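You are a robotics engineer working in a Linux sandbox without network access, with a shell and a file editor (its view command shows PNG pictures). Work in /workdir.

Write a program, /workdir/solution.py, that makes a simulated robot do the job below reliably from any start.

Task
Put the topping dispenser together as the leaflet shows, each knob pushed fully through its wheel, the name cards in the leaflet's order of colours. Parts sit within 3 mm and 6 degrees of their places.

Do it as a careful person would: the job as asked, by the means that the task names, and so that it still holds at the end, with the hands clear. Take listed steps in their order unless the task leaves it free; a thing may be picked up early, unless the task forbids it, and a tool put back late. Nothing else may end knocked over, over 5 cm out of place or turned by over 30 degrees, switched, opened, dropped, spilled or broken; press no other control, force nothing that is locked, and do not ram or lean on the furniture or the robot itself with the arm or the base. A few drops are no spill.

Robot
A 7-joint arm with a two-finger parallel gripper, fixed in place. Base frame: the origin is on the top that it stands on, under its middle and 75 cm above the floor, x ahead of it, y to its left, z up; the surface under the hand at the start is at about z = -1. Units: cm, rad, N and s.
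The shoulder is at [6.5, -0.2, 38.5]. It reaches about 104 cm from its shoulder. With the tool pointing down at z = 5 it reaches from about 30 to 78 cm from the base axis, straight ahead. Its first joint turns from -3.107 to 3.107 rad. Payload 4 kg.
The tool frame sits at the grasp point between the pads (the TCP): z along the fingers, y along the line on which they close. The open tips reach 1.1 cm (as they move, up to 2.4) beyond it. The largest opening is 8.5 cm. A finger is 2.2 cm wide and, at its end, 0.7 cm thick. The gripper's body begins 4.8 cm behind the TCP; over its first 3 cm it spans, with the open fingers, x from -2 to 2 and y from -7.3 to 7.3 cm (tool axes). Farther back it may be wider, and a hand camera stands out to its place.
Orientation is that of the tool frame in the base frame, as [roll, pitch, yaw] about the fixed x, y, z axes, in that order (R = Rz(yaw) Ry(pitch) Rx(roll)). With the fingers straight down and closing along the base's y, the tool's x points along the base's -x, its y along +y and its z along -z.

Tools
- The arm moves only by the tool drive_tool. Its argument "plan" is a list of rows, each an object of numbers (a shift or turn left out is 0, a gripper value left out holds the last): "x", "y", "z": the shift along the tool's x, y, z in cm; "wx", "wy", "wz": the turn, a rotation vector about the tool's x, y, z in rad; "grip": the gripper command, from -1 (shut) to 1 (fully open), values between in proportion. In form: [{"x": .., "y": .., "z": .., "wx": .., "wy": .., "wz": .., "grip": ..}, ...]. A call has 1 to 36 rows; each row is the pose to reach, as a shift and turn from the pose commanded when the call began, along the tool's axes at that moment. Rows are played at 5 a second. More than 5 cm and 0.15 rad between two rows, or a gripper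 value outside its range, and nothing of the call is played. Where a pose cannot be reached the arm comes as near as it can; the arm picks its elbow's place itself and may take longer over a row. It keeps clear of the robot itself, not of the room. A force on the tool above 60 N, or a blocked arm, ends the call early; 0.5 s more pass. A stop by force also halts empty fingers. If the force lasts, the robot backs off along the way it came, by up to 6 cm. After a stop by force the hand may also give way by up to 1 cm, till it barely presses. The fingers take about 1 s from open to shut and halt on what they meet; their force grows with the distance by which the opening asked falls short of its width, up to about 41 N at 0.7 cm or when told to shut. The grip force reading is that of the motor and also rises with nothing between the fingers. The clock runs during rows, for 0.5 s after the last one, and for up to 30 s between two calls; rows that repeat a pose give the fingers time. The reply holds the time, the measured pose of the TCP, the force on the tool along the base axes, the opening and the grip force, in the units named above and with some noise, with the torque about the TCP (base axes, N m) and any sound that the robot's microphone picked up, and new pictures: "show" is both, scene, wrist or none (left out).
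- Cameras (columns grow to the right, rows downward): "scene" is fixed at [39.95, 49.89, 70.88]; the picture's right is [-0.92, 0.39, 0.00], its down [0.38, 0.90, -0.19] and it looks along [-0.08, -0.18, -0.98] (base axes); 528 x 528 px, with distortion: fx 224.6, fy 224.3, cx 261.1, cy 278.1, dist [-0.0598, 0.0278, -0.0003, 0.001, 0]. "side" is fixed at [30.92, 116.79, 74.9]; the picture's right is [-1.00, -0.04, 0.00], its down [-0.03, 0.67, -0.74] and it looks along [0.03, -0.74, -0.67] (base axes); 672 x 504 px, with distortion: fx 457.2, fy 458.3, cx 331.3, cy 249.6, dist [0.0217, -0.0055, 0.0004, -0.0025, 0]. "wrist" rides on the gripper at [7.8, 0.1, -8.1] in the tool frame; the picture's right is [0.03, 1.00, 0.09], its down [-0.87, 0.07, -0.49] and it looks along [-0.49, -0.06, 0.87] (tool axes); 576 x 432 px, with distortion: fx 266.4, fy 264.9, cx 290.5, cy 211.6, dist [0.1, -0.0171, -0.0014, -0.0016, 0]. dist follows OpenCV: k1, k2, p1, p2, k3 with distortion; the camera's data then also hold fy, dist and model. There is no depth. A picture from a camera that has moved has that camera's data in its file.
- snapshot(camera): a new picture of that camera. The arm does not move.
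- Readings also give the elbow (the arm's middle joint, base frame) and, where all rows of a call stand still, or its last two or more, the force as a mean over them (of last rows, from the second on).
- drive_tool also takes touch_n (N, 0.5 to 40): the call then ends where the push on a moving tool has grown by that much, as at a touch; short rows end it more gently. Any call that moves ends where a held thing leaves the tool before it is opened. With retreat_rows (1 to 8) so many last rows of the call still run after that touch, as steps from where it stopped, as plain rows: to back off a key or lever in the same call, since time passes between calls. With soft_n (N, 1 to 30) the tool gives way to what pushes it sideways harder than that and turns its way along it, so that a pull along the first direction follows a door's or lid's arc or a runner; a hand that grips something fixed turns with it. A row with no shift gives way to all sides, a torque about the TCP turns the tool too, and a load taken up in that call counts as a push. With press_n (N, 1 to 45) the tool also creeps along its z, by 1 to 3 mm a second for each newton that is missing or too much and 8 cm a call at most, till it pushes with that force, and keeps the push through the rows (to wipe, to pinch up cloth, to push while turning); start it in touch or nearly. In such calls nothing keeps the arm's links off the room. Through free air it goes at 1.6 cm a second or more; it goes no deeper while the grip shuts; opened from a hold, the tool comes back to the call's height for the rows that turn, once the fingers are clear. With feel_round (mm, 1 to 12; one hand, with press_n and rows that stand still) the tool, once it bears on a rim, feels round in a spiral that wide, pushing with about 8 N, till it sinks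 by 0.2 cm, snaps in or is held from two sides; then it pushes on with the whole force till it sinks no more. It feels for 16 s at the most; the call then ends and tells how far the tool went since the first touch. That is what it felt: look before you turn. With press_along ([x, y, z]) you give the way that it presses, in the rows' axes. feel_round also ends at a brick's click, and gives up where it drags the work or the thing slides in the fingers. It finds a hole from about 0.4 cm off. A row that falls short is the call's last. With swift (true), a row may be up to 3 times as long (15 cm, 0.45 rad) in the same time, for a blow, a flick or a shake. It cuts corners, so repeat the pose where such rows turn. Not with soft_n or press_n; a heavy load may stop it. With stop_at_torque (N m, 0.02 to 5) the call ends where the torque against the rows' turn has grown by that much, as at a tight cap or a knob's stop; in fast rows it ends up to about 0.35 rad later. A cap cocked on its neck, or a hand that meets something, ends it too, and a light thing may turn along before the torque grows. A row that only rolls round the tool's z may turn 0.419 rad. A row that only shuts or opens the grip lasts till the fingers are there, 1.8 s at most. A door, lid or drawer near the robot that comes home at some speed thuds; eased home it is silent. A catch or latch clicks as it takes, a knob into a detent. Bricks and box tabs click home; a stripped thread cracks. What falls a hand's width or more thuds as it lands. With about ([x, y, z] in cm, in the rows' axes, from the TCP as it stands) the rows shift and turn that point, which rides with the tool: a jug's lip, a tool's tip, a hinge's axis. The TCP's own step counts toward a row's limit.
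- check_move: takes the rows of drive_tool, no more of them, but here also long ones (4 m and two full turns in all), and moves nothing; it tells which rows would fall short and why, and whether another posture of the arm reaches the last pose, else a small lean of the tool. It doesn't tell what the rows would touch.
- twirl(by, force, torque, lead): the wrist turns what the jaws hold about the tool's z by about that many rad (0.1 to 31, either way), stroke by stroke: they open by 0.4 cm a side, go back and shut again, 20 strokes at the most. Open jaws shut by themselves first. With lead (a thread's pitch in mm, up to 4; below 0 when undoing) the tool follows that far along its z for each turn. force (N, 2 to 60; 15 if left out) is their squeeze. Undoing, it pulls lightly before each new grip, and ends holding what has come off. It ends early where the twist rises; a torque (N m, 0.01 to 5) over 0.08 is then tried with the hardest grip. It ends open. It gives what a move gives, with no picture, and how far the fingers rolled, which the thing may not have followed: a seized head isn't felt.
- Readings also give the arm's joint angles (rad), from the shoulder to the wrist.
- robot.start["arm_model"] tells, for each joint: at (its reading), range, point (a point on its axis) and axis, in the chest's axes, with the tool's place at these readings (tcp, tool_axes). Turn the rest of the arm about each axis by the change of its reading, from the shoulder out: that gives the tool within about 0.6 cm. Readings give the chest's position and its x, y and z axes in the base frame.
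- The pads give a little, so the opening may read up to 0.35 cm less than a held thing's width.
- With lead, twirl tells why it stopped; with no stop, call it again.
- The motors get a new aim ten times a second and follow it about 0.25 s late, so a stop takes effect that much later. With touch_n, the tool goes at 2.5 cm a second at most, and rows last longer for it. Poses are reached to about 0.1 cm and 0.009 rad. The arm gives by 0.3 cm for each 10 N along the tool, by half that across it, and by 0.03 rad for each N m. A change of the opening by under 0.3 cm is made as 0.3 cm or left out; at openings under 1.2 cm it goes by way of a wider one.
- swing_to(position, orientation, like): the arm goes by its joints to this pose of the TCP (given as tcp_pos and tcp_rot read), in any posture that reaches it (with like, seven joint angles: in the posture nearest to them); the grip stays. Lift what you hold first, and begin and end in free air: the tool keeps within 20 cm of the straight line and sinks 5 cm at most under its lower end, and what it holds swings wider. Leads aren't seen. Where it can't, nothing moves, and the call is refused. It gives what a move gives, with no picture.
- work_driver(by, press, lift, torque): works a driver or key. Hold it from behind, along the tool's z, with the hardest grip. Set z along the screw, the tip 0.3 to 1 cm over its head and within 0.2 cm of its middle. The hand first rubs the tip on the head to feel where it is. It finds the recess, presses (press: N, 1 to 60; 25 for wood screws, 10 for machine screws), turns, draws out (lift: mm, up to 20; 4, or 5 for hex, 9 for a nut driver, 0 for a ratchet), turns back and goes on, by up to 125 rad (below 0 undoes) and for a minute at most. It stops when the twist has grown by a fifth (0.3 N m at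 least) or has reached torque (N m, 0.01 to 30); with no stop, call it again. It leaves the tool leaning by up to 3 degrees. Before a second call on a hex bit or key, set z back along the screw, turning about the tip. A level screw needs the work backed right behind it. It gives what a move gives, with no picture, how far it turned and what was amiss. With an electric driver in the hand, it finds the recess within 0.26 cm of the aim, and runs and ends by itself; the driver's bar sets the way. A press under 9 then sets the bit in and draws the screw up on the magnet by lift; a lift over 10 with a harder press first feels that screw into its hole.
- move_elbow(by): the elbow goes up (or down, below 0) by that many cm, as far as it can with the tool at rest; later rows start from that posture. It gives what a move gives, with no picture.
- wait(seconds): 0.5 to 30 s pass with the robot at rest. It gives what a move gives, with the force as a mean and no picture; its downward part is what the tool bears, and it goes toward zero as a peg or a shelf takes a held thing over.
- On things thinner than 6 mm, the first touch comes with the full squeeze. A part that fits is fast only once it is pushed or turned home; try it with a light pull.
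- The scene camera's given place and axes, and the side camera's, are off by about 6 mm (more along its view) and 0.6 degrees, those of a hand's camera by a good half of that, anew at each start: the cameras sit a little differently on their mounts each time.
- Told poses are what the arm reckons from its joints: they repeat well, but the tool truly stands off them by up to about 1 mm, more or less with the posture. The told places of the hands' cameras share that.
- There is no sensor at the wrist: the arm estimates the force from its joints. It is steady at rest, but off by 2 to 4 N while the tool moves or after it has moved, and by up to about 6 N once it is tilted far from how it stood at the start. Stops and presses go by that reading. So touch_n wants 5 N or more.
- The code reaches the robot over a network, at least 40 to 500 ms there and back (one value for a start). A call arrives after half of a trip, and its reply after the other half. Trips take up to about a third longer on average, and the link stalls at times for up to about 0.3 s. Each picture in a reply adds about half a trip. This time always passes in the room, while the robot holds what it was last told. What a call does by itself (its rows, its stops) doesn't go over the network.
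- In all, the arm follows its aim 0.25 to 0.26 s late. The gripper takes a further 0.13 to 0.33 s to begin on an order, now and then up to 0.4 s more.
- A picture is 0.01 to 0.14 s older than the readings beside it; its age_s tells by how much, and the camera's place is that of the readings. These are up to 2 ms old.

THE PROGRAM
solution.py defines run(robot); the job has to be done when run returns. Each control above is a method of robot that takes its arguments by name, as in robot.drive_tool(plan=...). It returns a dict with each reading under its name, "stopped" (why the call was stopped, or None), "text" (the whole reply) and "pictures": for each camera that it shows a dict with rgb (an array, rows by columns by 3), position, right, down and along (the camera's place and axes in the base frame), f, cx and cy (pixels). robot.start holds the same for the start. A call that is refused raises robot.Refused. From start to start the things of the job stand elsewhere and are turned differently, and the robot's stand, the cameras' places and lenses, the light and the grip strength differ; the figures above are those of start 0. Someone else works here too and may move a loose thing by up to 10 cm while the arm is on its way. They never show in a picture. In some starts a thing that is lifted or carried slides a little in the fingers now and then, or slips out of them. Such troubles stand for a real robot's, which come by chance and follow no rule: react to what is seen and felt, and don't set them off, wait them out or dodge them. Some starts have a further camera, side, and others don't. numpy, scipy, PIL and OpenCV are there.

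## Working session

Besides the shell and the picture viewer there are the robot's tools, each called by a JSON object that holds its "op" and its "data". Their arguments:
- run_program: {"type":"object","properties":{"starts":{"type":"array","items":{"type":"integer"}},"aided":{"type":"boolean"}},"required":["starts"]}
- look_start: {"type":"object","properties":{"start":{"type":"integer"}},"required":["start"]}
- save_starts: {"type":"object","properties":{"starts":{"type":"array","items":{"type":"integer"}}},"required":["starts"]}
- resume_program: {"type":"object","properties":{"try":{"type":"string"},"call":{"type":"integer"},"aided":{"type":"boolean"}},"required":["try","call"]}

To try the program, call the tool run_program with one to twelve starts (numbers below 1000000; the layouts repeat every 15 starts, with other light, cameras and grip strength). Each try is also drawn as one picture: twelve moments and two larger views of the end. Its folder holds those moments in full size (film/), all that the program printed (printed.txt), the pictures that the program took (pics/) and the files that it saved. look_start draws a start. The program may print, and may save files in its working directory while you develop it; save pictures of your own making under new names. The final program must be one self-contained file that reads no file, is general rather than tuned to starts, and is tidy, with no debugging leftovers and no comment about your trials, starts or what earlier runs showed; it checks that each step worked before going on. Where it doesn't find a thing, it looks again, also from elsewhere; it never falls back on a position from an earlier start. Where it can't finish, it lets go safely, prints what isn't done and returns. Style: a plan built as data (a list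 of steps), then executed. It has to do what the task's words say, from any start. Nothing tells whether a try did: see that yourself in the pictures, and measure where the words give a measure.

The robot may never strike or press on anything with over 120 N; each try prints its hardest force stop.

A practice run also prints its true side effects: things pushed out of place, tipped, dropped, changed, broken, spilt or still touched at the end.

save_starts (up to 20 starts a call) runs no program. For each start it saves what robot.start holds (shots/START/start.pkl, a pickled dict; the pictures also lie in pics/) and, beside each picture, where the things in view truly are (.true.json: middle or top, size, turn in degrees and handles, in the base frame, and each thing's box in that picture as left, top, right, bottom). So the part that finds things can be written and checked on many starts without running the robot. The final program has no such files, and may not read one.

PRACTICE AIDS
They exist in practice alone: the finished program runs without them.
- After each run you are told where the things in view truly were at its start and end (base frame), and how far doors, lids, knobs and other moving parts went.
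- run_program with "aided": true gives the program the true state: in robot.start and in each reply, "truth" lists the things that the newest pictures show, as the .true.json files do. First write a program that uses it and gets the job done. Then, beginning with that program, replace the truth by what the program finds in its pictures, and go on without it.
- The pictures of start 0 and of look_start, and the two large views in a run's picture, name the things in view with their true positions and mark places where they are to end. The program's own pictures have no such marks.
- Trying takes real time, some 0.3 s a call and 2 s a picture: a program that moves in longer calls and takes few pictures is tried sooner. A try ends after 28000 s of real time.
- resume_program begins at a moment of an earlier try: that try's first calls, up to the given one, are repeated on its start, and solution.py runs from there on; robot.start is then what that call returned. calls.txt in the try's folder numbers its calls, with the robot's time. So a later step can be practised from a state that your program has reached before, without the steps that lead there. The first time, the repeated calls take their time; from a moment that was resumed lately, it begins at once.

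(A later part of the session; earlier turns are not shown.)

```bash
cd /workdir; cat src/f_kinds.py src/g_bench.py
```

```text
# ----------------------------------------------------------------------------------------------
# How each kind of thing lies, is taken and goes in
# ----------------------------------------------------------------------------------------------

@dataclass(eq=False)
class Grasp:
    pose: np.ndarray  # of the tool, in the thing's frame
    width: float  # on which the fingers close
    opening: float  # with which they come
    cost: float  # above 0 for a grasp that serves only to lay the thing down another way


def pinches(contact, across, width, opening, depth, leans, copies=(np.eye(4),), cost=0.0):
    """Grasps that close along across on a contact, which then lies depth behind the fingertips.

    The fingers point down, leaned about the line on which they close by each of the leans (degrees).
    """
    grasps = []
    for lean, side, copy in itertools.product(leans, (1, -1), copies):
        along = rotation(across * lean * DEG) @ -Z
        pose = frame(contact - (tip_reach(width) - depth) * along, np.c_[np.cross(side * across, along), side * across, along])
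        grasps.append(Grasp(copy @ pose, width, opening, cost))
    return grasps


def pokes(contact, leans):
    """Tool poses at which the edge of the shut fingertips, leading along y, touches a contact."""
    edge = np.array([1.1, 0, tip_reach(0) - 0.45])
    return [frame(contact) @ turn(X, lean * DEG) @ turn(Z, math.pi / 2) @ POINTING_DOWN @ frame(-edge) @ side
            for lean in leans for side in turns(Z, 2)]


def lying(shape, *attitudes):
    """Each attitude, raised so that the shape rests on z = 0."""
    return [moved(attitude, -Z * apply(attitude, shape.corners)[:, 2].min()) for attitude in attitudes]


def both(first, second):
    return [a @ b for a in first for b in second]


@dataclass(eq=False)
class Kind:
    name: str
    shape: Shape
    hull: Shape  # what others keep clear of
    yaws: range  # degrees at which a search tries it
    rests: list = field(default_factory=lambda: [np.eye(4)])  # how it can lie on the table; the usual way first
    sign: Shape = None  # what a search looks for, if not all of it
    lookalikes: list = field(default_factory=lambda: [np.eye(4)])  # turns that a search doesn't tell apart
    twins: list = field(default_factory=lambda: [np.eye(4)])  # turns that leave it as it is
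    glances: int = 2  # in how many views a search tries each spot
    wobble: float = 0.3  # degrees by which it may lie off level
    margin: float = 0.4
    grasps: list = ()
    squeeze: float = 1.0  # cm by which the opening asked falls short of its width
    count: int = 3
    host: "Kind" = None
    seat: tuple = (0, 0, 0)  # its place in the host's frame
    way_in: tuple = (0, 0, 0)  # from where it is let go to where it is just free of the host
    short: tuple = (0, 0, 0)  # from its place to where it is let go; the rest is a push
    play: float = 0.1  # its room to each side as it goes in
    standoff: float = 0.5  # the least distance from the host at which it doesn't hide it
    twist: float = 0.0  # by how much it is turned to and fro about its y axis as it goes in
    pushes: list = ()  # tool poses at which the shut fingers touch it for that push


def nearest_twin(kind, pose, goal):
    return min(kind.twins, key=lambda twin: apart(pose @ twin, goal)[1])


def make_kinds():
    quarter, half = math.pi / 2, math.pi
    every_lean, upright = range(-180, 180, 15), np.eye(4)
    stand = Kind("stand", stand_shape(), Shape([box(17, 4.6, (0, STAND_TOP)), box(17, (-7.2, 0), (6.2, RAIL_TOP)),
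                                                box(17, (-7.2, 0), (0, 0.4))]), range(0, 360, 8),
                 lookalikes=[shift(k * PITCH) for k in (0, -1, 1)], margin=0.15, count=1)
    tray = Kind("tray", tray_shape(), tray_shape(), range(0, 360, 10), margin=0.0,
                lookalikes=[upright, shift(y=-11.2) @ turn(Z, half)], count=1)
    leaflet = Kind("leaflet", leaflet_shape(), Shape([prism([(0, 0), (15, 26.3), (20, 26.3), (20, 0)], 0, 20.7)], 2),
                   range(0, 360, 8), sign=leaflet_shape((0, 20.7), (0, 9.5)), glances=3, margin=1.0, count=1)

    catcher = Kind("crumb catcher", catcher_shape(), Shape([box(14.85, 5.6, (0, 1.6))]), range(0, 180, 6),
                   twins=turns(Z, 2), grasps=pinches(-5.45 * Y + 1.15 * Z, Y, 0.3, 2.4, 0.6, [0, -20, 20], turns(Z, 2)),
                   count=1, host=stand, seat=(0, -2.55, STAND_FLOOR), short=(0, -4.5, 0.2), way_in=(0, -5.7, 0),
                   pushes=pokes((0, -5.6, 0.7), [10, 17]))

    shape = chute_shape()
    walls = mirrored([box((2.5, 2.8), 2.8, (SPIGOT, CHUTE_TOP))], X) + mirrored([box(2.5, (2, 2.8), (SPIGOT, 6.3)),
                                                                               box(2.5, (2.5, 2.8), (6.3, CHUTE_TOP))], Y)
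    chute = Kind("chute", shape, Shape(walls + [box(2.1, 1.6, (0, SPIGOT))]), range(0, 360, 15),
                 lying(shape, upright, turn(X, quarter), turn(X, half)), lookalikes=turns(Z, 4)[:2], twins=turns(Z, 2),
                 grasps=pinches(4.5 * Z, X, 5.6, 7.2, 1.2, every_lean, turns(Z, 4)[:2]),
                 host=stand, seat=(0, 0, STAND_TOP - SPIGOT), way_in=(0, 0, SPIGOT))

    shape = wheel_shape()
    wheel = Kind("wheel", shape, Shape([prism(polygon(2.3, 6), 1, 1.85), box(0.8, 2.4, 0.8)]), range(0, 180, 20),
                 lying(shape, upright, turn(X, quarter)), lookalikes=turns(Z, 12)[:6],
                 twins=both(turns(Z, 2), turns(Y, 6)),
                 grasps=pinches(1.95 * Z, X, 2.45, 4.0, 0.65, range(-30, 31, 10), turns(Y, 6))
                 + pinches(0 * Z, Y, 4.8, 6.4, 0.9, every_lean, cost=0.5)
                 + pinches(0 * Z, X, 4.6, 6.2, 0.9, every_lean, turns(Y, 3), cost=1.0),
                 host=chute, seat=(0, 0, AXLE_HEIGHT), way_in=(0, 0, 3.6))

    shape = knob_shape()
    knob = Kind("knob", shape, Shape([prism(polygon(1.7, 8), 1, (-4.35, -2.4)), box(0.5, (-2.4, KNOB_TIP), 0.5)]),
                range(0, 360, 12), lying(shape, turn(X, -11 * DEG), upright, turn(X, quarter)), twins=turns(Y, 6),
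                lookalikes=[shift(y=KNOB_HEAD) @ turn(Z, k * 14 * DEG) @ shift(y=-KNOB_HEAD) for k in range(-3, 4)],
                wobble=2.5, margin=0.2,
                grasps=pinches(KNOB_HEAD * Y + 1.3 * Z, Y, 1.95, 3.1, 0.5, [0], turns(Y, 36))
                + pinches(KNOB_HEAD * Y, X, 3.3, 4.9, 0.5, range(-45, 46, 15), turns(Y, 12), cost=1.0),
                host=chute, seat=(0, -2.8 - KNOB_SHOULDER, AXLE_HEIGHT), way_in=(0, -5.7, 0), twist=22 * DEG)

    shape = hopper_shape()
    hopper = Kind("hopper", shape, Shape([box(3.25, 3.25, (0, 2)), box(4.3, 4.3, (2, HOPPER_TOP))]), range(0, 360, 15),
                  lying(shape, upright, turn(X, quarter), turn(X, half)), twins=turns(Z, 4), glances=3, margin=0.3,
                  grasps=pinches(-4.15 * Y + 10 * Z, Y, 0.3, 2.6, 1.5, range(-50, 51, 10), turns(Z, 4))
                  + pinches(0.5 * Z, X, 6.5, 8.0, 0.4, range(135, 226, 15), turns(Z, 4)[:2], cost=1.0),
                  host=chute, seat=(0, 0, CHUTE_TOP - COLLAR_DEPTH), way_in=(0, 0, COLLAR_DEPTH), standoff=3.0)

    shape = lid_shape()
    lid = Kind("lid", shape, Shape([box(4.4, 4.4, (0, 1.3)), box(1.2, 1.2, (1.3, 3.3))]), range(0, 360, 15),
               lying(shape, upright, turn(X, half - 24 * DEG)), twins=turns(Z, 4),
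               grasps=pinches(2.7 * Z, X, 2.4, 4.4, 0.85, range(-56, 57, 8), turns(Z, 36)[:18]),
               host=hopper, seat=(0, 0, HOPPER_TOP - LIP), way_in=(0, 0, LIP))

    cards = {}
    for colour, rgb in CARD_COLOURS.items():
        shape = card_shape(rgb)
        cards[colour] = Kind(colour + " card", shape, card_shape(rgb), range(0, 360, 12),
                             lying(shape, upright, turn(X, quarter)), twins=turns(Z, 2), margin=0.1,
                             grasps=pinches(2.75 * Z, X, 5.6, 6.4, 0.7, range(-60, 61, 5)), squeeze=0.3, count=1,
                             host=stand, seat=(0, SLOT_Y, RAIL_TOP - 1.2), way_in=(0, 0, 1.2), play=0.07)
    return stand, tray, leaflet, catcher, chute, wheel, knob, hopper, lid, cards


STAND, TRAY, LEAFLET, CATCHER, CHUTE, WHEEL, KNOB, HOPPER, LID, CARDS = make_kinds()
STACK, BAYS = (CHUTE, WHEEL, KNOB, HOPPER, LID), (-1, 0, 1)
BEFORE_STAND = Shape([box(17, (-14, -7), (0, 1))])
DOORSTEP = Kind("room to work in", BEFORE_STAND, BEFORE_STAND, range(0))
ROBOT_PIECES = [prism(polygon(11, 12), 2, (-2, 7)), box((-10, 12.5), (-12.5, 21.7), (7, 11)),
                prism(polygon(5.2, 8) + SHOULDER[:2], 2, (11, 33)), prism(polygon(3.5, 8) + (-4.5, 17.2), 2, (11, 90))]
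ROBOT = Kind("robot", Shape([Piece(piece.corners, finish=VAGUE) for piece in ROBOT_PIECES]), Shape(ROBOT_PIECES, 2),
             range(0), margin=0.8)

# ----------------------------------------------------------------------------------------------
# What is known to be on the table
# ----------------------------------------------------------------------------------------------

class Part(Body):
    def __init__(self, kind, pose):
        super().__init__(kind.shape, pose)
        self.kind, self.bay = kind, None

    @property
    def middle(self):
        return apply(self.place, self.kind.hull.middle)

    @property
    def corners(self):
        return apply(self.place, self.kind.hull.corners)


class Room:
    """The hulls that the hand and what it holds have to keep clear of."""

    def __init__(self, parts, floor):
        self.floor, self.hulls = floor, [part.kind.hull for part in parts]
        self.inverses = [inverse(part.place) for part in parts]
        self.margins = [part.kind.margin if part.on is None or part.kind in (HOPPER, LID) else 0.0 for part in parts]
        self.middles = np.array([apply(part.place, part.kind.hull.middle) for part in parts])
        self.radii = np.array([hull.radius for hull in self.hulls]) + self.margins
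        self.tall = [k for k, part in enumerate(parts) if part.kind is not ROBOT and part.corners[:, 2].max() > 15]

    def gap(self, pose, shape, most=2.0):
        """The least room round a shape at a pose, up to most."""
        most = min((shape.corners @ pose[2, :3]).min() + pose[2, 3] - self.floor, most)
        for k in np.flatnonzero(shape.distance(apply(inverse(pose), self.middles)) - self.radii < most):
            most = self.hulls[k].gap(shape, self.inverses[k] @ pose, most + self.margins[k]) - self.margins[k]
        return most

    def hand_gap(self, pose, opening, most=2.0):
        """The least room round the hand and the forearm, up to most."""
        forearm = apply(forearm_pose(joints_for(pose)), np.outer(np.linspace(0, FOREARM, 9), Z))
        for k in self.tall:
            most = min(self.hulls[k].distance(apply(self.inverses[k], forearm)).min() - 6, most)
        return self.gap(pose, hand_shape(round(opening, 1)), most)


@dataclass
class Region:
    """Where a search looks: in squares round some spots."""
    spots: np.ndarray
    slide: float  # half the side of a square
    rests: list = None  # how the thing lies there, if not as it usually does on the table
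    ground: list = ()
    slacks: tuple = ((0.1, 0),)  # pairs of how far its height may be off and by how many degrees it may lean


def squares(pose, x, y, slide, **more):
    """The region that covers a stretch of the table, given in the frame of a pose."""
    ticks = 2 * slide * np.arange(-8, 9)
    spots = pose[:3, 3] + np.array(list(itertools.product(ticks, ticks, [0])))
    low, high = np.transpose([span(x), span(y)]) + [[-0.7 * slide], [0.7 * slide]]
    local = apply(inverse(pose), spots)[:, :2]
    return Region(spots[((local > low) & (local < high)).all(1)], slide, **more)


class Bench:
    """The things on the table, as the pictures have shown them."""

    SURE = 0.45

    def __init__(self):
        self.parts, self.stand, self.table = [Part(ROBOT, np.eye(4))], None, -1.0
        self.headroom = 0.0  # kept over the table for things that haven't been found yet
        self.spots = np.zeros((0, 3))  # points of the table on which only things of the job have been seen
        self.foreign = np.zeros((0, 3))  # points that are taken by other things, off the table or unseen

    def add(self, part, bay=None):
        """Takes note of a part: loose, or fitted in a bay, with its frame turned as its seat's."""
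        self.parts.append(part)
        if bay is not None:
            part.pose = part.pose @ nearest_twin(part.kind, part.place, self.seat(part.kind, bay))
            part.ride(self.stand)
            part.bay = bay

    def without(self, parts):
        other = copy.copy(self)
        other.parts = [part for part in self.parts if part not in parts]
        return other

    def built_up(self):
        """The bench as it will be when the lids are on."""
        later = self.without([part for part in self.parts if part.kind in STACK])
        for kind, bay in itertools.product(STACK, BAYS):
            later.add(Part(kind, later.seat(kind, bay)), bay)
        return later

    def of(self, kind):
        return [part for part in self.parts if part.kind is kind]

    def loose(self, kind):
        return [part for part in self.of(kind) if part.on is None]

    def strays(self):
        """The loose parts that may be laid elsewhere on the table."""
        return [part for kind in (LID, CHUTE, WHEEL, HOPPER) for part in self.loose(kind)]

    def missing(self, kind):
        return kind.count - len(self.of(kind))

    def fitted(self, kind, bay):
        return next((part for part in self.of(kind) if part.bay == bay), None)

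    def host(self, kind, bay):
        return self.stand if kind.host is STAND else self.fitted(kind.host, bay)

    def seat(self, kind, bay):
        """Where a part of a kind belongs in a bay."""
        return self.host(kind, bay).place @ shift(bay * PITCH if kind.host is STAND else 0) @ frame(kind.seat)

    def off_seat(self, part):
        return difference(self.seat(part.kind, part.bay), part.place)

    def seated(self, part):
        off = self.off_seat(part)
        leaning = np.linalg.norm(off[3:] * (1, part.kind not in (WHEEL, KNOB), 1))
        return off[:3] @ unit(np.array(part.kind.way_in)) < 0.22 and np.linalg.norm(off[:3]) < 0.35 and leaning < 4.5 * DEG

    def reseat(self, part, off=(0,) * 6):
        """Takes a fitted part to be off its seat by a shift and turn."""
        part.pose = inverse(self.stand.pose) @ nudged(self.seat(part.kind, part.bay), off)

    def snug(self, part):
        """Brings the pose of a part that sits in its place within the play that it has there."""
        play = np.r_[0.11, 0.11, 0.03, np.array([0.25, 0.25, 2]) * DEG]
        self.reseat(part, np.clip(self.off_seat(part), -play, play))

    def room(self, *leave_out):
        return Room([part for part in self.parts if part not in leave_out], self.table + self.headroom)

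    def clutter_height(self, poses):
        """The top of the tallest loose part that someone may have moved under some tool poses."""
        way = np.array(poses)[:, :2, 3]
        return max([self.table + self.headroom] + [part.corners[:, 2].max() for part in self.parts if part.kind.host
                                                   and part.on is None and cdist(way, part.corners[:, :2]).min() < 16])

    def level(self):
        """Sets the stand level, and takes the table's height from it."""
        self.stand.pose = frame(self.stand.pose[:3, 3]) @ turn(Z, heading(self.stand.pose))
        self.table = self.stand.pose[2, 3]

    def tiles(self, x, y, size):
        """The middles of squares that cover a stretch of the table, given in the stand's frame."""
        ticks = [np.linspace(low + size / 2, high - size / 2, math.ceil((high - low) / size)) for low, high in (x, y)]
        return apply(self.stand.pose, [(a, b, 0) for k, a in enumerate(ticks[0]) for b in ticks[1][::(-1) ** k]])

    def best_views(self, views, middle, radius, count):
        """The views that show a patch nearest, steepest and least hidden."""
        def badness(view):
            sight = view.pose[:3, 3] - middle
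            return np.linalg.norm(sight) / min(unit(sight)[2], 0.9) ** 3 * (6 - 5 * view.share_seen(patch, screens))

        patch = middle + np.c_[np.vstack([polygon(radius, 10), polygon(radius / 2, 5)]), np.zeros(15)]
        screens = [part for part in self.parts if part.kind in (ROBOT, STAND, LEAFLET)]
        return sorted((view for view in views if view.shows(view.project(middle))), key=badness)[:count]

    def settle(self, part, views, height=0.1, lookalikes=(np.eye(4),), wobble=0.0):
        """Fits a loose part to some views, starting from each of some turns. Returns how well it agrees."""
        def belief(cm, degrees):
            return Belief(part, (cm, cm, height), (wobble, wobble, degrees), frame(part.middle))

        wobble = max(wobble, part.kind.wobble)
        start, guesses, outcomes = part.pose, [], [(0.0, part.pose)]
        for lookalike in lookalikes:
            part.pose = start @ lookalike
            guesses.append((seek(views, belief(0.5, min(30 / part.shape.radius, 10)), self.parts), part.pose))
        for share, part.pose in ranked(guesses)[:2]:
            if share > 0.35:
                seek(views, belief(0.25, 15 / part.shape.radius), self.parts, 8)
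                outcomes.append((fit([(view, part) for view in views], [belief(0.5, 5)], self.parts), part.pose))
        agreement, part.pose = ranked(outcomes)[0]
        return agreement

    def overlaps(self, part):
        return any(np.linalg.norm(other.middle - part.middle) < 2.2
                   or other.kind.hull.distance(apply(inverse(other.place), [part.middle]))[0] < 0
                   for other in self.parts if other is not part and other.kind is not TRAY)

    def search(self, kind, views, region, count=1):
        """Looks for things of a kind in a region, and adds up to count of them."""
        sign, slide, candidates = kind.sign or kind.shape, region.slide, []
        for spot, rest in itertools.product(region.spots, region.rests or kind.rests[:1]):
            body = Body(sign, moved(rest, (*(spot - apply(rest, sign.middle))[:2], self.table)))
            for view in self.best_views(views, apply(body.pose, sign.middle), 0.7 * (slide + sign.radius), kind.glances):
                candidates += matches(view, body, distinct_yaws(kind, rest), slide, self.parts, region.ground)
        distinct, found, added = [], [], []
        for likeness, pose in ranked(candidates):
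            if len(distinct) < 100 and not self.overlaps(Part(kind, pose)) and \
                    all(cm > 0.7 or rad > 0.2 for cm, rad in (apart(pose, other) for _, other in distinct)):
                distinct.append((likeness, pose))
        for tried, (likeness, pose) in enumerate(distinct, 1):
            nearest = self.best_views(views, apply(pose, sign.middle), sign.radius, 3) or views[:1]
            closer = matches(nearest[0], Body(sign, pose), np.arange(-1, 2) * kind.yaws.step * DEG, max(slide / 4, 1.5),
                             self.parts, region.ground)
            likeness, pose = ranked(closer or [(likeness, pose)])[0]
            for height, wobble in region.slacks:
                part = Part(kind, pose)
                agreement = self.settle(part, nearest, height, kind.lookalikes, wobble) - 0.06 * bool(wobble)
                agreement -= 0.12 * (cdist([part.middle[:2]], self.foreign[:, :2]) < 1.5).any()
                found.append((agreement ** 2 * likeness, agreement, part))
            need = 0.48 if tried == len(distinct) else 0.6 if tried >= 5 + 4 * count else 1
            for _, agreement, part in ranked(found):
                if agreement > need and not self.overlaps(part) and part not in added:
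                    added.append(part)
                    self.parts.append(part)
                    if len(added) == count:
                        return added
        return added


def distinct_yaws(kind, rest):
    """The kind's yaws, without those at which it would look as at an earlier one."""
    repeats = [rotation_vector((rest @ twin @ inverse(rest))[:3, :3]) for twin in kind.twins]
    period = min([abs(w[2]) for w in repeats if abs(w[2]) > 0.1 and math.hypot(*w[:2]) < 0.01] + [2 * math.pi])
    return [yaw * DEG for yaw in kind.yaws if yaw * DEG < period - 0.01]
```

```bash
cd /workdir; cat src/h_hand.py src/j_choice.py src/l_run.py
```

```text
# ----------------------------------------------------------------------------------------------
# The hand: where it may go, and what its camera sees
# ----------------------------------------------------------------------------------------------

SIGHT = rotation(-15 * DEG * Y) @ Z  # between the fingertips and the top of the picture, in the tool frame
LEANS = [np.eye(4)] + [turn(rotation(Z * way * DEG) @ X, lean * DEG)
                       for lean in (15, 30, 45) for way in range(0, 360, 45)]
ATTITUDES = both(turns(Z, 16), [POINTING_DOWN @ lean for lean in LEANS])


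def within_reach(pose):
    """The pose, drawn in or pushed out as far as the arm needs."""
    out = pose[:3, 3] - WRIST_TO_TCP * pose[:3, 2] - SHOULDER
    radius = math.hypot(*out[:2])
    least, most = (math.sqrt(max(stretch ** 2 - out[2] ** 2, 16.0 ** 2)) for stretch in (27.0, 72.0))
    return moved(pose, out * (1, 1, 0) * (clamp(radius, least, most) / radius - 1))


class Hand:
    ROOMY = 1.5

    def __init__(self, robot, bench):
        self.arm, self.bench, self.camera = Arm(robot), bench, Camera()
        self.mount = inverse(self.arm.pose) @ told_pose(robot.start["pictures"]["wrist"])
        self.held = None

    def gap(self, pose, room):
        """The room round the hand and what it holds."""
        gap = room.hand_gap(pose, self.arm.opening)
        return gap if self.held is None else room.gap(pose @ self.held.pose, self.held.kind.hull, gap)

    def lowest(self, pose):
        """The height of the lowest point of the hand and what it holds."""
        corners = [hand_shape(round(self.arm.opening, 1)).corners]
        if self.held is not None:
            corners.append(apply(self.held.pose, self.held.kind.hull.corners))
        return apply(pose, np.vstack(corners))[:, 2].min()

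    def open_ways(self, pose, offsets, room):
        """The poses at some offsets that a straight way leads to, the roomy ways first."""
        for need in np.unique(np.minimum(self.gap(pose, room), (self.ROOMY, 0.4)))[::-1] - 0.2:
            for end in (within_reach(moved(pose, offset)) for offset in offsets):
                if strain(joints_for(end)) < math.inf and all(self.gap(between, room) > need
                                                              for between in steps_between(pose, end, 2)):
                    yield end

    def exits(self, pose, height, room, count):
        """Up to count poses at a height that are reached upwards, backwards, or slanting."""
        if pose[2, 3] > height - 1:
            return [pose]
        ways = np.vstack([Z, 0.3 * Z - pose[:3, 2], np.c_[polygon(0.45, 8), np.ones(8)]])
        return list(itertools.islice(self.open_ways(pose, ways / ways[:, 2:] * (height - pose[2, 3]), room), count))

    def corners(self, start, goal, room):
        """The two corners of the lowest clear way between two poses that leads up, across and down; or None."""
        now = self.arm.joints
        for height in (0, 8, 13, 18, 24, 30, 36, 44):
            for up, down in itertools.product(*(self.exits(pose, height, room, 1 + 2 * (height > 40)) for pose in (start, goal))):
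                across = [pose for pose, _ in sweep(up, now if up is start else now + wrapped(joints_for(up) - now), down)]
                short = len(across) < 3
                need = min([self.ROOMY] + [self.gap(pose, room) for pose in (start, goal) if short]) - 0.2
                if (short or min(map(self.lowest, across)) > self.bench.clutter_height(across) + 0.7) and \
                        all(self.gap(pose, room) > need for pose in across):
                    return up, down
        return None

    def route(self, goal):
        """The next corner and the last of a clear way to a pose. Under an overhang it leads aside first."""
        room = self.bench.room()
        corners = self.corners(self.arm.pose, goal, room)
        if corners:
            return corners
        for aside in self.open_ways(self.arm.pose, np.c_[polygon(4.5, 8), np.zeros(8)], room):
            if self.corners(aside, goal, room):
                return aside, None
        raise Trouble("there is no clear way for the hand")

    def go(self, goal, before_descent=None):
        arm = self.arm
        up, down = self.route(goal)
        while up is not arm.pose and arm.follow([up]):
            up, down = self.route(goal)
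        arrived = up is arm.pose and arm.swing(down)
        if arrived and down is not goal:
            if before_descent:
                before_descent()
            high = [pose for pose in steps_between(down, goal, 1) if self.lowest(pose) > self.bench.table + 13]
            arrived = arm.follow(high[-1:], 3) and arm.follow([goal], 3, 1, touch_n=15)
        if not arrived:
            raise Trouble(f"the arm didn't get there ({arm.stopped or 'out of reach'})")

    def look(self):
        picture = self.arm.robot.snapshot(camera="wrist")["pictures"]["wrist"]
        riders = [Body(finger_shape(round(self.arm.opening, 1)), told_pose(picture) @ inverse(self.mount))]
        if self.held is not None:
            self.held.on = riders[0]
            riders.append(self.held)
        return View(picture, self.camera, riders)

    def look_at(self, target, distance, dislike):
        """Looks at a point from the free pose that is least disliked."""
        room, now, options = self.bench.room(), self.arm.joints, []
        for attitude in ATTITUDES:
            pose = moved(attitude, target - attitude[:3, :3] @ (self.mount[:3, 3] + distance * SIGHT))
            joints = joints_for(pose)
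            if strain(joints) < math.inf:
                options.append((dislike(pose) + 0.3 * strain(joints) + 0.1 * np.abs(joints - now).max(), pose))
        for _, pose in sorted(options, key=lambda option: option[0]):
            if self.gap(pose, room) > self.ROOMY:
                self.go(pose)
                return self.look()
        raise Trouble("the camera can't be brought into place")


def along(direction):
    """Dislikes poses by how far their line of sight is from a direction."""
    return lambda pose: np.linalg.norm(pose[:3, :3] @ SIGHT - unit(np.array(direction, float)))


def unlike(earlier, direction=(0, 0, 0)):
    """Dislikes poses by how like they are to one of some earlier ones, and by how far they look off a direction."""
    def contrast(pose, other):
        change = pose - other
        return np.linalg.norm(change[2, :3]) + 0.5 * np.linalg.norm(change[:2, 0]) + np.linalg.norm(change[:2, 2])

    return lambda pose: 3 * along(direction)(pose) - min((contrast(pose, other) for other in earlier), default=0)

# ----------------------------------------------------------------------------------------------
# Choosing a part, a grasp and a way round to put it
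# ----------------------------------------------------------------------------------------------

HOVER, LIFT, STANDOFF = 7.0, 2.5, 3.0
TO_FINGERTIPS = turn(Y, -33 * DEG)  # from the tool's z to the camera's line of sight to them


@dataclass(eq=False)
class Target:
    pose: np.ndarray  # where a part is let go
    way_out: np.ndarray  # from there to where it is just free
    final: bool = True  # False on the table
    twist: float = 0.0

    def offset(self, standoff):
        return self.way_out + standoff * unit(self.way_out)

    def barred(self, kind, room):
        """Whether a part of a kind would run into something on its way in."""
        return any(room.gap(moved(self.pose, share * self.offset(STANDOFF)), kind.hull) < 0.1 for share in (0, 0.5, 1))

    def tools(self, grasp, share):
        """The tool's pose there; with a twist, the two at a share of it, just before a finger grazes the host."""
        if not self.twist:
            return [self.pose @ grasp]
        return [self.pose @ shift(y=-1) @ turn(Y, side * share * self.twist) @ grasp for side in (-1, 1)]

    def effort(self, grasp):
        """How awkward a grasp is there. Part of the twist will do, at a cost."""
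        return min(cost + max(effort(tool, self.offset(STANDOFF)) for tool in self.tools(grasp, share))
                   for share, cost in ((1, 0), (0.55, 5))[:1 + bool(self.twist)])


@dataclass
class Transfer:
    part: Part
    grasp: Grasp
    target: Target
    twin: np.ndarray
    cost: float

    def stations(self):
        """Where the hand takes the part and where it lets go: its pose, its way from there and its opening."""
        return [(self.part.place @ self.grasp.pose, LIFT * Z, self.grasp.opening)] + [
            (tool, self.target.offset(STANDOFF), release_opening(self.grasp.width))
            for tool in self.target.tools(self.twin @ self.grasp.pose, 0.55)]

    def meets(self, other):
        """Whether the hand or the part would run into another part."""
        room = Room([other], -math.inf)
        return self.target.barred(self.part.kind, room) or any(crowding(*at, room) == math.inf for at in self.stations())


def backed(tool, cm=HOVER):
    return tool @ shift(z=-cm)


def release_opening(width):
    return max(width + 0.7, 1.3)


def effort(tool, offset):
    """How awkward it is to be at a pose, to back off from it and to move from it by an offset."""
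    if tilt(tool) > 62 * DEG:
        return math.inf
    grazing = max(tilt(tool @ TO_FINGERTIPS) - 50 * DEG, 0)
    return (3 * tilt(tool) ** 2 + 6 * grazing ** 2
            + max(strain(joints_for(pose)) for pose in (tool, backed(tool), moved(tool, offset))))


def crowding(tool, offset, opening, room):
    """How near the hand comes to things meanwhile."""
    gap = 0.8
    for pose in (tool, *(backed(tool, cm) for cm in (1, 2.5, 4.5, HOVER)), moved(tool, offset / 2), moved(tool, offset)):
        gap = room.hand_gap(pose, opening, gap)
        if gap < 0.08:
            return math.inf
    return 2 * (0.8 - gap) ** 2


class Chooser:
    """Weighs the ways to move one of some like parts."""

    def __init__(self, bench, parts):
        self.bench, self.parts, self.kind = bench, parts, parts[0].kind
        self.rooms, self.crowdings = {part: bench.room(part) for part in parts}, {}
        self.takes = [(grasp, part, effort(part.place @ grasp.pose, LIFT * Z)) for grasp in self.kind.grasps
                      for part in parts]
        self.takes = [take for take in self.takes if take[2] < math.inf]

    def crowding(self, part, tool, offset, opening):
        key = part, (tool.round(3) + 0.0).tobytes(), opening
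        if key not in self.crowdings:
            self.crowdings[key] = crowding(tool, offset, opening, self.rooms[part])
        return self.crowdings[key]

    def options(self, target):
        for grasp, takes in itertools.groupby(self.takes, key=lambda take: take[0]):
            if not (grasp.cost and target.final):
                puts = [(twin, target.effort(twin @ grasp.pose)) for twin in self.kind.twins]
                for (_, part, take), (twin, put) in itertools.product(takes, puts):
                    if put < math.inf:
                        turning = 0.5 * apart(part.place, target.pose @ twin)[1]
                        yield Transfer(part, grasp, target, twin, grasp.cost + take + put + turning)

    def transfer(self, target):
        """The easiest way to bring a part to a target in one grasp, or None."""
        bars = [part for part in self.bench.strays() if target.barred(self.kind, Room([part], -math.inf))]
        best, least = None, math.inf
        for option in sorted(self.options(target), key=lambda option: option.cost):
            if option.cost < least and all(bar is option.part for bar in bars):
                take, *puts = option.stations()
                option.cost += self.crowding(option.part, *take)
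                if option.cost < least:
                    option.cost += (max(self.crowding(option.part, *put) for put in puts)
                                    + 0.03 * np.abs(joints_for(take[0]) - joints_for(puts[0][0])).max())
                if option.cost < least:
                    best, least = option, option.cost
        return best

    def unblock(self, target):
        """A way to lay aside another part that is in the way of a transfer to a target, or None."""
        strays = self.bench.strays()
        wanted = Chooser(self.bench.without(strays), self.parts).transfer(target)
        for stray in strays if wanted else ():
            if stray is not wanted.part and wanted.meets(stray):
                transfer = Chooser(self.bench, [stray]).detour(lambda laid: not wanted.meets(laid), stray.kind.rests[:1])
                if transfer:
                    return transfer
        return None

    def detour(self, suits, rests):
        """A way to lay a part on the table so that it suits, or else on a face from which it can be turned so."""
        for rest in rests:
            for stop in itertools.islice(table_places(self.bench, self.kind, rest), 80):
                if rest is not rests[0] or suits(Part(self.kind, stop.pose)):
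                    transfer = self.transfer(stop)
                    if transfer:
                        return transfer
        return None


def table_places(bench, kind, attitude):
    """Free places on the table for a part in an attitude: handy and roomy ones first, and well spread."""
    def dislike(spot):
        return abs(math.hypot(*spot[:2]) - 52) - 3 * min(cdist([spot[:2]], taken).min(), 12)

    parts = bench.parts + [Part(DOORSTEP, bench.stand.pose)]
    taken = np.vstack([bench.foreign] + [apply(part.place, part.kind.hull.skin) for part in parts])[:, :2]
    room, attitude, spots = Room(parts, -math.inf), lying(kind.shape, attitude)[0], sorted(bench.spots, key=dislike)
    attitude = moved(attitude, -apply(attitude, kind.shape.middle) * (1, 1, 0))
    while spots:
        for yaw in (0, 45, -45, 90, -90, 135, -135, 180):
            pose = frame(spots[0]) @ turn(Z, heading(bench.stand.pose) + yaw * DEG) @ attitude
            if room.gap(pose, kind.hull) > 1 and kind.hull.distance(apply(inverse(pose), bench.foreign)).min() > 3:
                yield Target(pose, 0.3 * Z, final=False)
        spots = [spot for spot in spots if math.dist(spot, spots[0]) > 7]

# ----------------------------------------------------------------------------------------------
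# The job
# ----------------------------------------------------------------------------------------------

TRIES = 12


def make_plan(colours):
    """The leaflet's steps in its order; then the outer parts once more, to see that they still sit."""
    chutes, wheels, knobs, hoppers, lids = ([Step(kind, bay, STACK[:k]) for bay in BAYS] for k, kind in enumerate(STACK))
    catcher, cards = Step(CATCHER, 0), [Step(CARDS[colour], bay) for bay, colour in zip(BAYS, colours)]
    return [catcher, Step(LID), *chutes, *wheels, *knobs, Step(HOPPER), *hoppers, *lids, *cards, catcher, *lids]


class Job:
    def __init__(self, robot):
        self.bench = Bench()
        self.hand = Hand(robot, self.bench)
        self.survey, self.fitter = Survey(self.hand), Fitter(self.hand)

    def carry_out(self, step):
        """Works at a step till it is seen to be done. Returns None, or why it isn't."""
        if not all(self.bench.fitted(kind, step.bay) for kind in step.needs):
            return "an earlier part is missing"
        troubles = ["it doesn't sit in its place"]
        for _ in range(TRIES):
            try:
                self.empty_hand()
                if self.fitter.advance(step):
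                    return None
            except Trouble as trouble:
                troubles.append(str(trouble))
                self.recover(step)
                if troubles.count(str(trouble)) > (1 if self.bench.missing(step.kind) else 3):
                    break
        return troubles[-1]

    def empty_hand(self):
        if self.hand.arm.holding:
            self.fitter.put_aside()
        self.hand.held = None

    def recover(self, step):
        """Frees the hand and sees how things stand where the trouble was."""
        bench, spot = self.bench, self.hand.arm.pose[:3, 3]
        for _ in range(2):
            with contextlib.suppress(Trouble):
                self.empty_hand()
                if bench.missing(step.kind) and step.bay in BAYS and not bench.fitted(step.kind, step.bay) \
                        and math.dist(spot[:2], bench.seat(step.kind, step.bay)[:2, 3]) < 20:
                    self.fitter.look_into(step)
                self.survey.look_again(spot)
                return self.survey.look_everywhere()

    def finish(self):
        """Leaves the hand empty and high above everything."""
        with contextlib.suppress(Trouble):
            self.empty_hand()
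            pose = self.hand.arm.pose
            self.hand.go(within_reach(moved(pose, Z * max(36 - pose[2, 3], 0))))


def run(robot):
    job = Job(robot)
    try:
        job.survey.take_stock()
        plan = make_plan(job.survey.read_colours())
    except Trouble as trouble:
        plan = []
        print(f"Nothing is done: {trouble}.")
    reasons = {step: job.carry_out(step) for step in plan}
    job.finish()
    for step, reason in reasons.items():
        if reason:
            print(f"Not done: {step}: {reason}.")
```

```bash
cd /workdir; cat src/k_job.py
```

```text
# ----------------------------------------------------------------------------------------------
# Fitting one part
# ----------------------------------------------------------------------------------------------

@dataclass(frozen=True)
class Step:
    kind: Kind
    bay: int = None  # without a bay, the parts of the kind are only laid within reach
    needs: tuple = ()  # the kinds that have to be in its bay before it

    def __str__(self):
        return self.kind.name + {None: "s within reach", -1: " (left)", 0: " (middle)", 1: " (right)"}[self.bay]


PROBES = [(0, 0), (0, 0), (1, 0), (-1, 0), (0, 1), (0, -1), (1.5, 1), (-1.5, -1), (1.5, -1), (-1.5, 1)]
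STROKES = np.tile([1, 2, 3, 2, 1, 0, -1, -2, -3, -2, -1, 0], 2) / 3
FROM_THE_FRONT = [(0, 1, -0.8), (1, 1, -0.8), (-1, 1, -0.8)]
FROM_ABOVE = [(0.7, 0.1, -1), (-0.7, 0.1, -1), (0, 0.1, -1)]


def shortfalls(kind):
    """How a part may stand off its seat: offsets, each with its spread in cm and degrees. The first is none."""
    out, hole = unit(np.array(kind.way_in, float)), shift(y=KNOB_SHOULDER)
    offsets = [(frame(short * out), cm, degrees) for short, cm, degrees in ((0, 0.08, 1), (0.4, 0.25, 4), (0.9, 0.3, 5))]
    if kind is KNOB:
        offsets += [(hole @ turn(X, droop * DEG) @ inverse(hole) @ frame(short * out), 0.3, 4)
                    for short in np.arange(1.6, 5.3, 0.7) for droop in (0, 12, 24)]
    return offsets


class Fitter:
    def __init__(self, hand):
        self.hand, self.arm, self.bench = hand, hand.arm, hand.bench

    def advance(self, step):
        """Does the next thing that a step needs. True once it is seen to be done."""
        if step.bay is None:
            return self.free_up(step.kind)
        part = self.bench.fitted(step.kind, step.bay)
        if part is None:
            self.fetch(step)
        elif not self.inspect(step, part):
            self.bench.parts.remove(part)
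            raise Trouble("it doesn't show in its place")
        elif self.bench.seated(part):
            return True
        elif step.kind.twist:
            self.push_on(step, part)
        elif step.kind.pushes:
            self.push_home(step, part)
        else:
            self.release(part)
            raise Trouble("it doesn't sit in its place")
        return False

    def fetch(self, step):
        """Takes a part and puts it in, or lays it down so that it can be."""
        loose, target = self.bench.loose(step.kind), self.target(step)
        if not loose:
            raise Trouble("it wasn't found")
        in_the_way = [part for part in loose if part.corners[:, 2].min() > self.bench.table + 5]
        chooser = Chooser(self.bench, in_the_way or loose)
        transfer = (chooser.transfer(target) or chooser.unblock(target)
                    or chooser.detour(lambda part: Chooser(self.bench, [part]).transfer(target), step.kind.rests))
        if transfer is None:
            raise Trouble("no grasp brings it there")
        self.take(transfer)
        if not transfer.target.final:
            return self.lay_down(transfer.target.pose @ transfer.twin)
        self.bring(step, transfer.twin)
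        (self.work_in if step.kind.twist else self.insert)(step, transfer.twin)
        self.let_go(step)
        if step.kind.pushes:
            self.push_home(step, transfer.part)

    def free_up(self, kind):
        """Lays down elsewhere a part that the arm couldn't reach past the hoppers. True if there is none."""
        def reachable(part):
            return Chooser(self.bench.built_up(), [part]).transfer(Target(part.place, 0.3 * Z))

        for part in self.bench.loose(kind):
            transfer = not reachable(part) and Chooser(self.bench, [part]).detour(reachable, kind.rests[:1])
            if transfer:
                self.take(transfer)
                self.lay_down(transfer.target.pose @ transfer.twin)
                return False
        return True

    def look_into(self, step):
        """Sees whether a lost part has stayed in its place, or part way in."""
        part = Part(step.kind, self.bench.seat(step.kind, step.bay))
        self.bench.add(part, step.bay)
        with contextlib.suppress(Trouble):
            if self.inspect(step, part):
                return
        self.bench.parts.remove(part)

    def target(self, step):
        seat = self.bench.seat(step.kind, step.bay)
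        return Target(seat @ frame(step.kind.short), seat[:3, :3] @ step.kind.way_in, twist=step.kind.twist)

    def tool_for(self, step, twin, standoff=None):
        """The tool pose that has the held part at its target, or free of its host by a standoff."""
        target = self.target(step)
        offset = 0 if standoff is None else target.offset(standoff)
        return moved(target.pose @ twin @ inverse(self.hand.held.pose), offset)

    @staticmethod
    def release(part):
        part.ride(None)
        part.bay = None

    # Seeing

    def see_held(self, view):
        """Finds how the held part sits between the fingers: much as before, or slid down and swung round."""
        def belief(aside, down, degrees):
            return Belief(part, (aside, 0.03, down), (0.4, degrees, 0.4), pads)

        part, before, others = self.hand.held, self.hand.held.pose, self.bench.parts
        sinking = unit(-view.riders[0].pose[2, :3] * (1, 0, 1))
        pads = frame(1.3 * Z, np.c_[np.cross(Y, sinking), Y, sinking])
        slid, guesses = belief(0.1, 0.3, 10), []
        outcomes = [(refit([view], belief(0.08, 0.015, 2), others, 10), part.pose)]
        if outcomes[0][0] < 0.6 or apart(inverse(before), inverse(part.pose))[0] > 0.08:
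            for swing, slide in itertools.product(range(-24, 25, 6), (0.1, 0.7)):
                part.pose = pads @ shift(z=slide) @ turn(Y, swing * DEG) @ inverse(pads) @ before
                guesses.append((seek([view], belief(0.2, 0.3, 3), others, 24), part.pose))
            for _, part.pose in ranked(guesses)[:4]:
                seek([view], belief(0.1, 0.15, 2), others, 10)
                outcomes.append((fit([(view, part)], [slid], others) - 0.06, part.pose))
        agreement, part.pose = ranked(outcomes)[0]
        if agreement < 0.3:
            part.pose = before
            raise Trouble("it can't be made out between the fingers")
        return agreement

    def see_stand(self, views):
        bench, stand, before = self.bench, self.bench.stand, self.bench.stand.pose
        stand.pose = frame((*before[:2, 3], bench.table)) @ turn(Z, heading(before))
        agreement = refit(views, Belief(stand, (0.2, 0.2, 0.01), (0.05, 0.05, 0.7)), bench.parts)
        if agreement < 0.35:
            stand.pose = before
            if sum(len(Outline(view, stand, bench.parts).points) for view in views) > 100:
                raise Trouble("the stand isn't where it was")
        return agreement

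    def see_host(self, views, step):
        """Finds the stand, and the part on it that takes the step's."""
        agreement, host = self.see_stand(views), self.bench.host(step.kind, step.bay)
        if host is not self.bench.stand:
            self.bench.snug(host)
            belief = Belief(host, (0.1, 0.1, 0.01), (0.15, 0.15, 1.5))
            agreement = refit(views, belief, self.bench.parts, 8)
            if agreement < self.bench.SURE:
                host.pose = belief.pose
        return agreement

    def see_both(self, step):
        view = self.hand.look()
        self.see_held(view)
        return self.see_host([view], step)

    def see_wheel(self, views, wheel):
        """How well a fitted wheel shows, and how far it has spun on its axle."""
        outcomes = []
        for spin in range(-24, 25, 12):
            self.bench.reseat(wheel, (0, 0, 0, 0, spin * DEG, 0))
            outcomes.append((refit(views, Belief(wheel, (0.02, 0.1, 0.02), (0.5, 5, 0.5)), self.bench.parts), wheel.pose))
        agreement, wheel.pose = ranked(outcomes)[0]
        return agreement, wrapped(self.bench.off_seat(wheel)[4], 60 * DEG)

    def measure(self, step, part, views):
        """How well a part that was put in shows, at its seat or on its way there."""
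        bench, outcomes = self.bench, []
        self.see_host(views, step)
        spin = self.see_wheel(views, part)[1] if part.kind is WHEEL else bench.off_seat(part)[4] * (part.kind is KNOB)
        for k, (offset, cm, degrees) in enumerate(shortfalls(step.kind)):
            bench.reseat(part, difference(np.eye(4), offset @ turn(Y, spin)))
            belief = Belief(part, (cm, cm, cm / 2), degrees, part.pose @ frame(part.shape.middle))
            outcomes.append((refit(views, belief, bench.parts) - 0.04 * bool(k), part.pose))
        agreement, part.pose = ranked(outcomes)[0]
        return agreement

    def inspect(self, step, part):
        """Looks at a part that was put in, from two sides at least. False if it doesn't show at all."""
        views, poses, start = [self.hand.look()], [self.arm.pose], part.pose
        for direction in FROM_ABOVE if step.kind is KNOB else FROM_THE_FRONT:
            part.pose = start
            views.append(self.hand.look_at(part.middle, 22, unlike(poses, self.bench.stand.pose[:3, :3] @ direction)))
            poses.append(self.arm.pose)
            seen = self.measure(step, part, views) > 0.4
            if seen and self.bench.seated(part):
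                break
        return seen

    # Taking and letting go

    def grip(self, part, grasp):
        arm, hand, bench = self.arm, self.hand, self.bench
        arm.set_opening(grasp.opening)
        planned = part.place @ grasp.pose
        hand.go(backed(planned))
        agreement = bench.settle(part, [hand.look()], 0.015)
        tool = part.place @ grasp.pose
        cm, rad = apart(planned, tool)
        bench.parts.remove(part)
        if agreement < bench.SURE or cm > 0.7 or rad > 0.15:
            raise Trouble("it isn't where it was")
        if arm.follow([backed(tool, HOVER - 1.5), tool], touch_n=9):
            arm.close_on(grasp.width, part.kind.squeeze)
        if not arm.holding:
            self.withdraw(grasp.opening)
            raise Trouble("the fingers didn't close on it")
        part.pose, hand.held = inverse(nudged(grasp.pose, difference(tool, arm.pose) * (1, 0, 1, 0, 1, 0))), part

    def take(self, transfer):
        self.grip(transfer.part, transfer.grasp)
        self.arm.follow([moved(self.arm.aim, LIFT * Z)], 0.8, rest=1)
        self.see_held(self.hand.look())

    def withdraw(self, opening):
        self.arm.set_opening(opening)
        self.arm.follow([backed(self.arm.aim, cm) for cm in (1, 2.5, HOVER)], 2.5, rest=1)

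    def let_go(self, step=None):
        """Leaves the held part where it is: on the table, or as the part of a step."""
        part, self.hand.held = self.hand.held, None
        part.pose, part.on = self.arm.pose @ part.pose, None
        self.bench.add(part, step and step.bay)
        self.withdraw(self.arm.opening + 0.35 if step and step.kind.twist else release_opening(self.arm.opening))

    def lay_down(self, pose):
        tool = pose @ inverse(self.hand.held.pose)
        self.hand.go(moved(tool, STANDOFF * Z))
        with contextlib.suppress(Trouble):
            self.see_held(self.hand.look())
        tool = pose @ inverse(self.hand.held.pose)
        self.arm.follow([moved(tool, Z), tool], 0.4, touch_n=8)
        self.let_go()

    def put_aside(self):
        """Lays the held part on a free place of the table, the usual way up if that can be done; else where it is."""
        part, room = self.hand.held, self.bench.room()
        for rest in (*part.kind.rests, self.arm.pose @ part.pose):
            for target in table_places(self.bench, part.kind, rest):
                for twin in sorted(part.kind.twins, key=lambda twin: tilt(rest @ twin @ inverse(part.pose))):
                    tool, offset = target.pose @ twin @ inverse(part.pose), target.offset(STANDOFF)
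                    if effort(tool, offset) < math.inf and crowding(tool, offset, self.arm.opening + 1, room) < math.inf:
                        return self.lay_down(target.pose @ twin)
        self.arm.follow([moved(self.arm.pose, (self.bench.table - self.hand.lowest(self.arm.pose)) * Z)], 0.4, touch_n=6)
        self.let_go()

    # Putting in

    def bring(self, step, twin):
        """Carries the held part to just before its place, and lines it up there by sight."""
        hand, arm = self.hand, self.arm
        hand.go(self.tool_for(step, twin, STANDOFF), lambda: self.see_stand([hand.look()]))
        for _ in range(3):
            self.see_both(step)
            tool = self.tool_for(step, twin, step.kind.standoff)
            cm, rad = apart(arm.pose, tool)
            if cm < 0.15 and rad < 0.02:
                break
            if effort(tool, 0) == math.inf or self.bench.room().hand_gap(tool, arm.opening) < -0.1:
                raise Trouble("it has slid too far in the fingers")
            if not arm.follow([self.tool_for(step, twin, STANDOFF), tool], rest=1, touch_n=9):
                arm.follow([self.tool_for(step, twin, STANDOFF)], rest=1)
            arm.sync()

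    def insert(self, step, twin):
        """Leads the part in; where it meets a rim, it looks again and tries a little to one side."""
        arm, inward = self.arm, -unit(self.target(step).way_out)
        aside = unit(np.cross(inward, arm.pose[:3, 0]))
        for probe in 1.3 * step.kind.play * np.array(PROBES) @ (np.cross(inward, aside), aside):
            entry, end = (moved(self.tool_for(step, twin, standoff), probe) for standoff in (0.4, None))
            arm.follow([entry], 1, rest=1)
            arm.follow([end], 0.2, touch_n=8)
            if apart(arm.pose, end)[0] < 0.3:
                return
            arm.follow([entry, self.tool_for(step, twin, step.kind.standoff)], 0.5, rest=1)
            arm.sync()
            self.see_both(step)
        raise Trouble("it didn't go in")

    def work_in(self, step, twin):
        """Sets a knob's tip into the hole, sees that the chute hasn't given way to it, and drives it home."""
        for _ in range(3):
            before = self.target(step).pose
            self.arm.follow([self.tool_for(step, twin, -0.45)], 0.15, rest=1)
            if self.see_both(step) > self.bench.SURE and apart(before, self.target(step).pose)[0] < 0.2:
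                return self.drive_home(step, twin)
            self.arm.follow([self.tool_for(step, twin, 0.8)], 0.15, rest=1)
            self.see_both(step)
            self.arm.follow([self.tool_for(step, twin, 0.5)], rest=1)
        raise Trouble("its tip didn't find the hole")

    def drive_home(self, step, twin):
        """Pushes a knob through its tight holes, turning it to and fro so that a light push is enough.

        The arm's give tells the push. The knob has to bear down meanwhile, or it would tip the chute,
        and the hand dips by as much as the knob then yields between the pads.
        """
        def tool(depth, angle, down=0.0):
            dip = np.interp(depth, (-5.4, -4.8, -2.2, -0.7), (1, 4.5, 4.5, 1)) * DEG
            return seat @ shift(0, depth + KNOB_HEAD, -down) @ turn(X, -dip) @ shift(y=-KNOB_HEAD) @ turn(Y, angle) @ grasp

        def reached():
            return difference(seat, self.arm.pose @ inverse(grasp))[1]

        def free(angle):
            return strain(joints_for(tool(-1, angle))) < math.inf and room.hand_gap(tool(-1, angle), self.arm.opening) > 0

        seat, grasp, room = self.bench.seat(KNOB, step.bay), twin @ inverse(self.hand.held.pose), self.bench.room()
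        ends = [[0, *itertools.takewhile(free, np.linspace(0, side * KNOB.twist, 12)[1:])][-1] for side in (-1, 1)]
        strokes = np.interp(STROKES, (-1, 0, 1), (ends[0], 0, ends[1]))
        depth, give, stalls = reached(), 0.0, 0
        while stalls < 9 and depth < 0.6:
            aims = depth + np.linspace(give, min(give + 0.35, 0.6 + 0.02 * stalls), len(strokes))
            self.arm.follow([tool(aim, stroke, 0.05 + 0.45 * give) for aim, stroke in zip(aims, strokes)], rest=1)
            gain, depth = reached() - depth, reached()
            give = max(aims[-1] - depth, 0)
            if gain < 0.1 and give > 0.4 and depth > -0.15:
                break
            if gain < 0.05:
                stalls += 1
                give *= bool(stalls % 3)
        self.line_up_wheel(step, lambda angle: tool(depth + 0.1, angle, 0.05), ends)

    def line_up_wheel(self, step, tool, ends):
        """Turns the held knob till two vanes of its wheel stand equally high again."""
        wheel, angle = self.bench.fitted(WHEEL, step.bay), 0.0
        for _ in range(4):
            self.arm.follow([tool(angle)], 0.2, rest=1)
            view = self.hand.look()
            with contextlib.suppress(Trouble):
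                self.see_host([view], step)
            agreement, off = self.see_wheel([view], wheel)
            if agreement < self.bench.SURE or abs(off) < 2.5 * DEG:
                break
            angle = clamp(angle - off, *ends)
        self.arm.follow([tool(angle - clamp(angle, -4 * DEG, 4 * DEG))])

    def push_on(self, step, knob):
        """Takes hold of a knob that is part way in, and drives it further."""
        self.release(knob)
        target = self.target(step)
        x, y, z = apply(inverse(knob.place) @ target.pose, KNOB_SHOULDER * Y)
        transfer = Chooser(self.bench, [knob]).transfer(target)
        if transfer is None or math.hypot(x, z) > 0.45 or y > KNOB_TIP - 0.3:
            raise Trouble("it can't be driven further")
        self.grip(knob, transfer.grasp)
        self.arm.follow([target.pose @ shift(y=KNOB_SHOULDER - y) @ transfer.twin @ inverse(knob.pose)], 0.2, rest=1)
        self.drive_home(step, transfer.twin)
        self.let_go(step)

    def push_home(self, step, part):
        """Pushes a part the rest of the way with the shut fingers."""
        arm, room, seat = self.arm, self.bench.room(part), self.bench.seat(step.kind, step.bay)
        arm.set_opening(0)
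        back = seat[:3, 1] * (step.kind.short[1] - 1.0)
        poke = min(step.kind.pushes, key=lambda poke: effort(seat @ poke, back) + crowding(seat @ poke, back, 0, room)
                   + 0.05 * np.abs(joints_for(seat @ poke) - arm.joints).max())
        self.hand.go(backed(moved(seat @ poke, back), 3))
        self.see_stand([self.hand.look()])
        seat = self.bench.seat(step.kind, step.bay)
        arm.follow([moved(seat @ poke, back)], touch_n=9)
        arm.follow([seat @ shift(y=0.08) @ poke], 0.25, touch_n=9)
        self.bench.reseat(part, difference(seat, arm.pose @ inverse(poke)) * (0, 1, 0, 0, 0, 0))
        clear = moved(arm.pose, -seat[:3, 1])
        arm.follow([clear, backed(clear, 5)], 2.5, rest=1)
```

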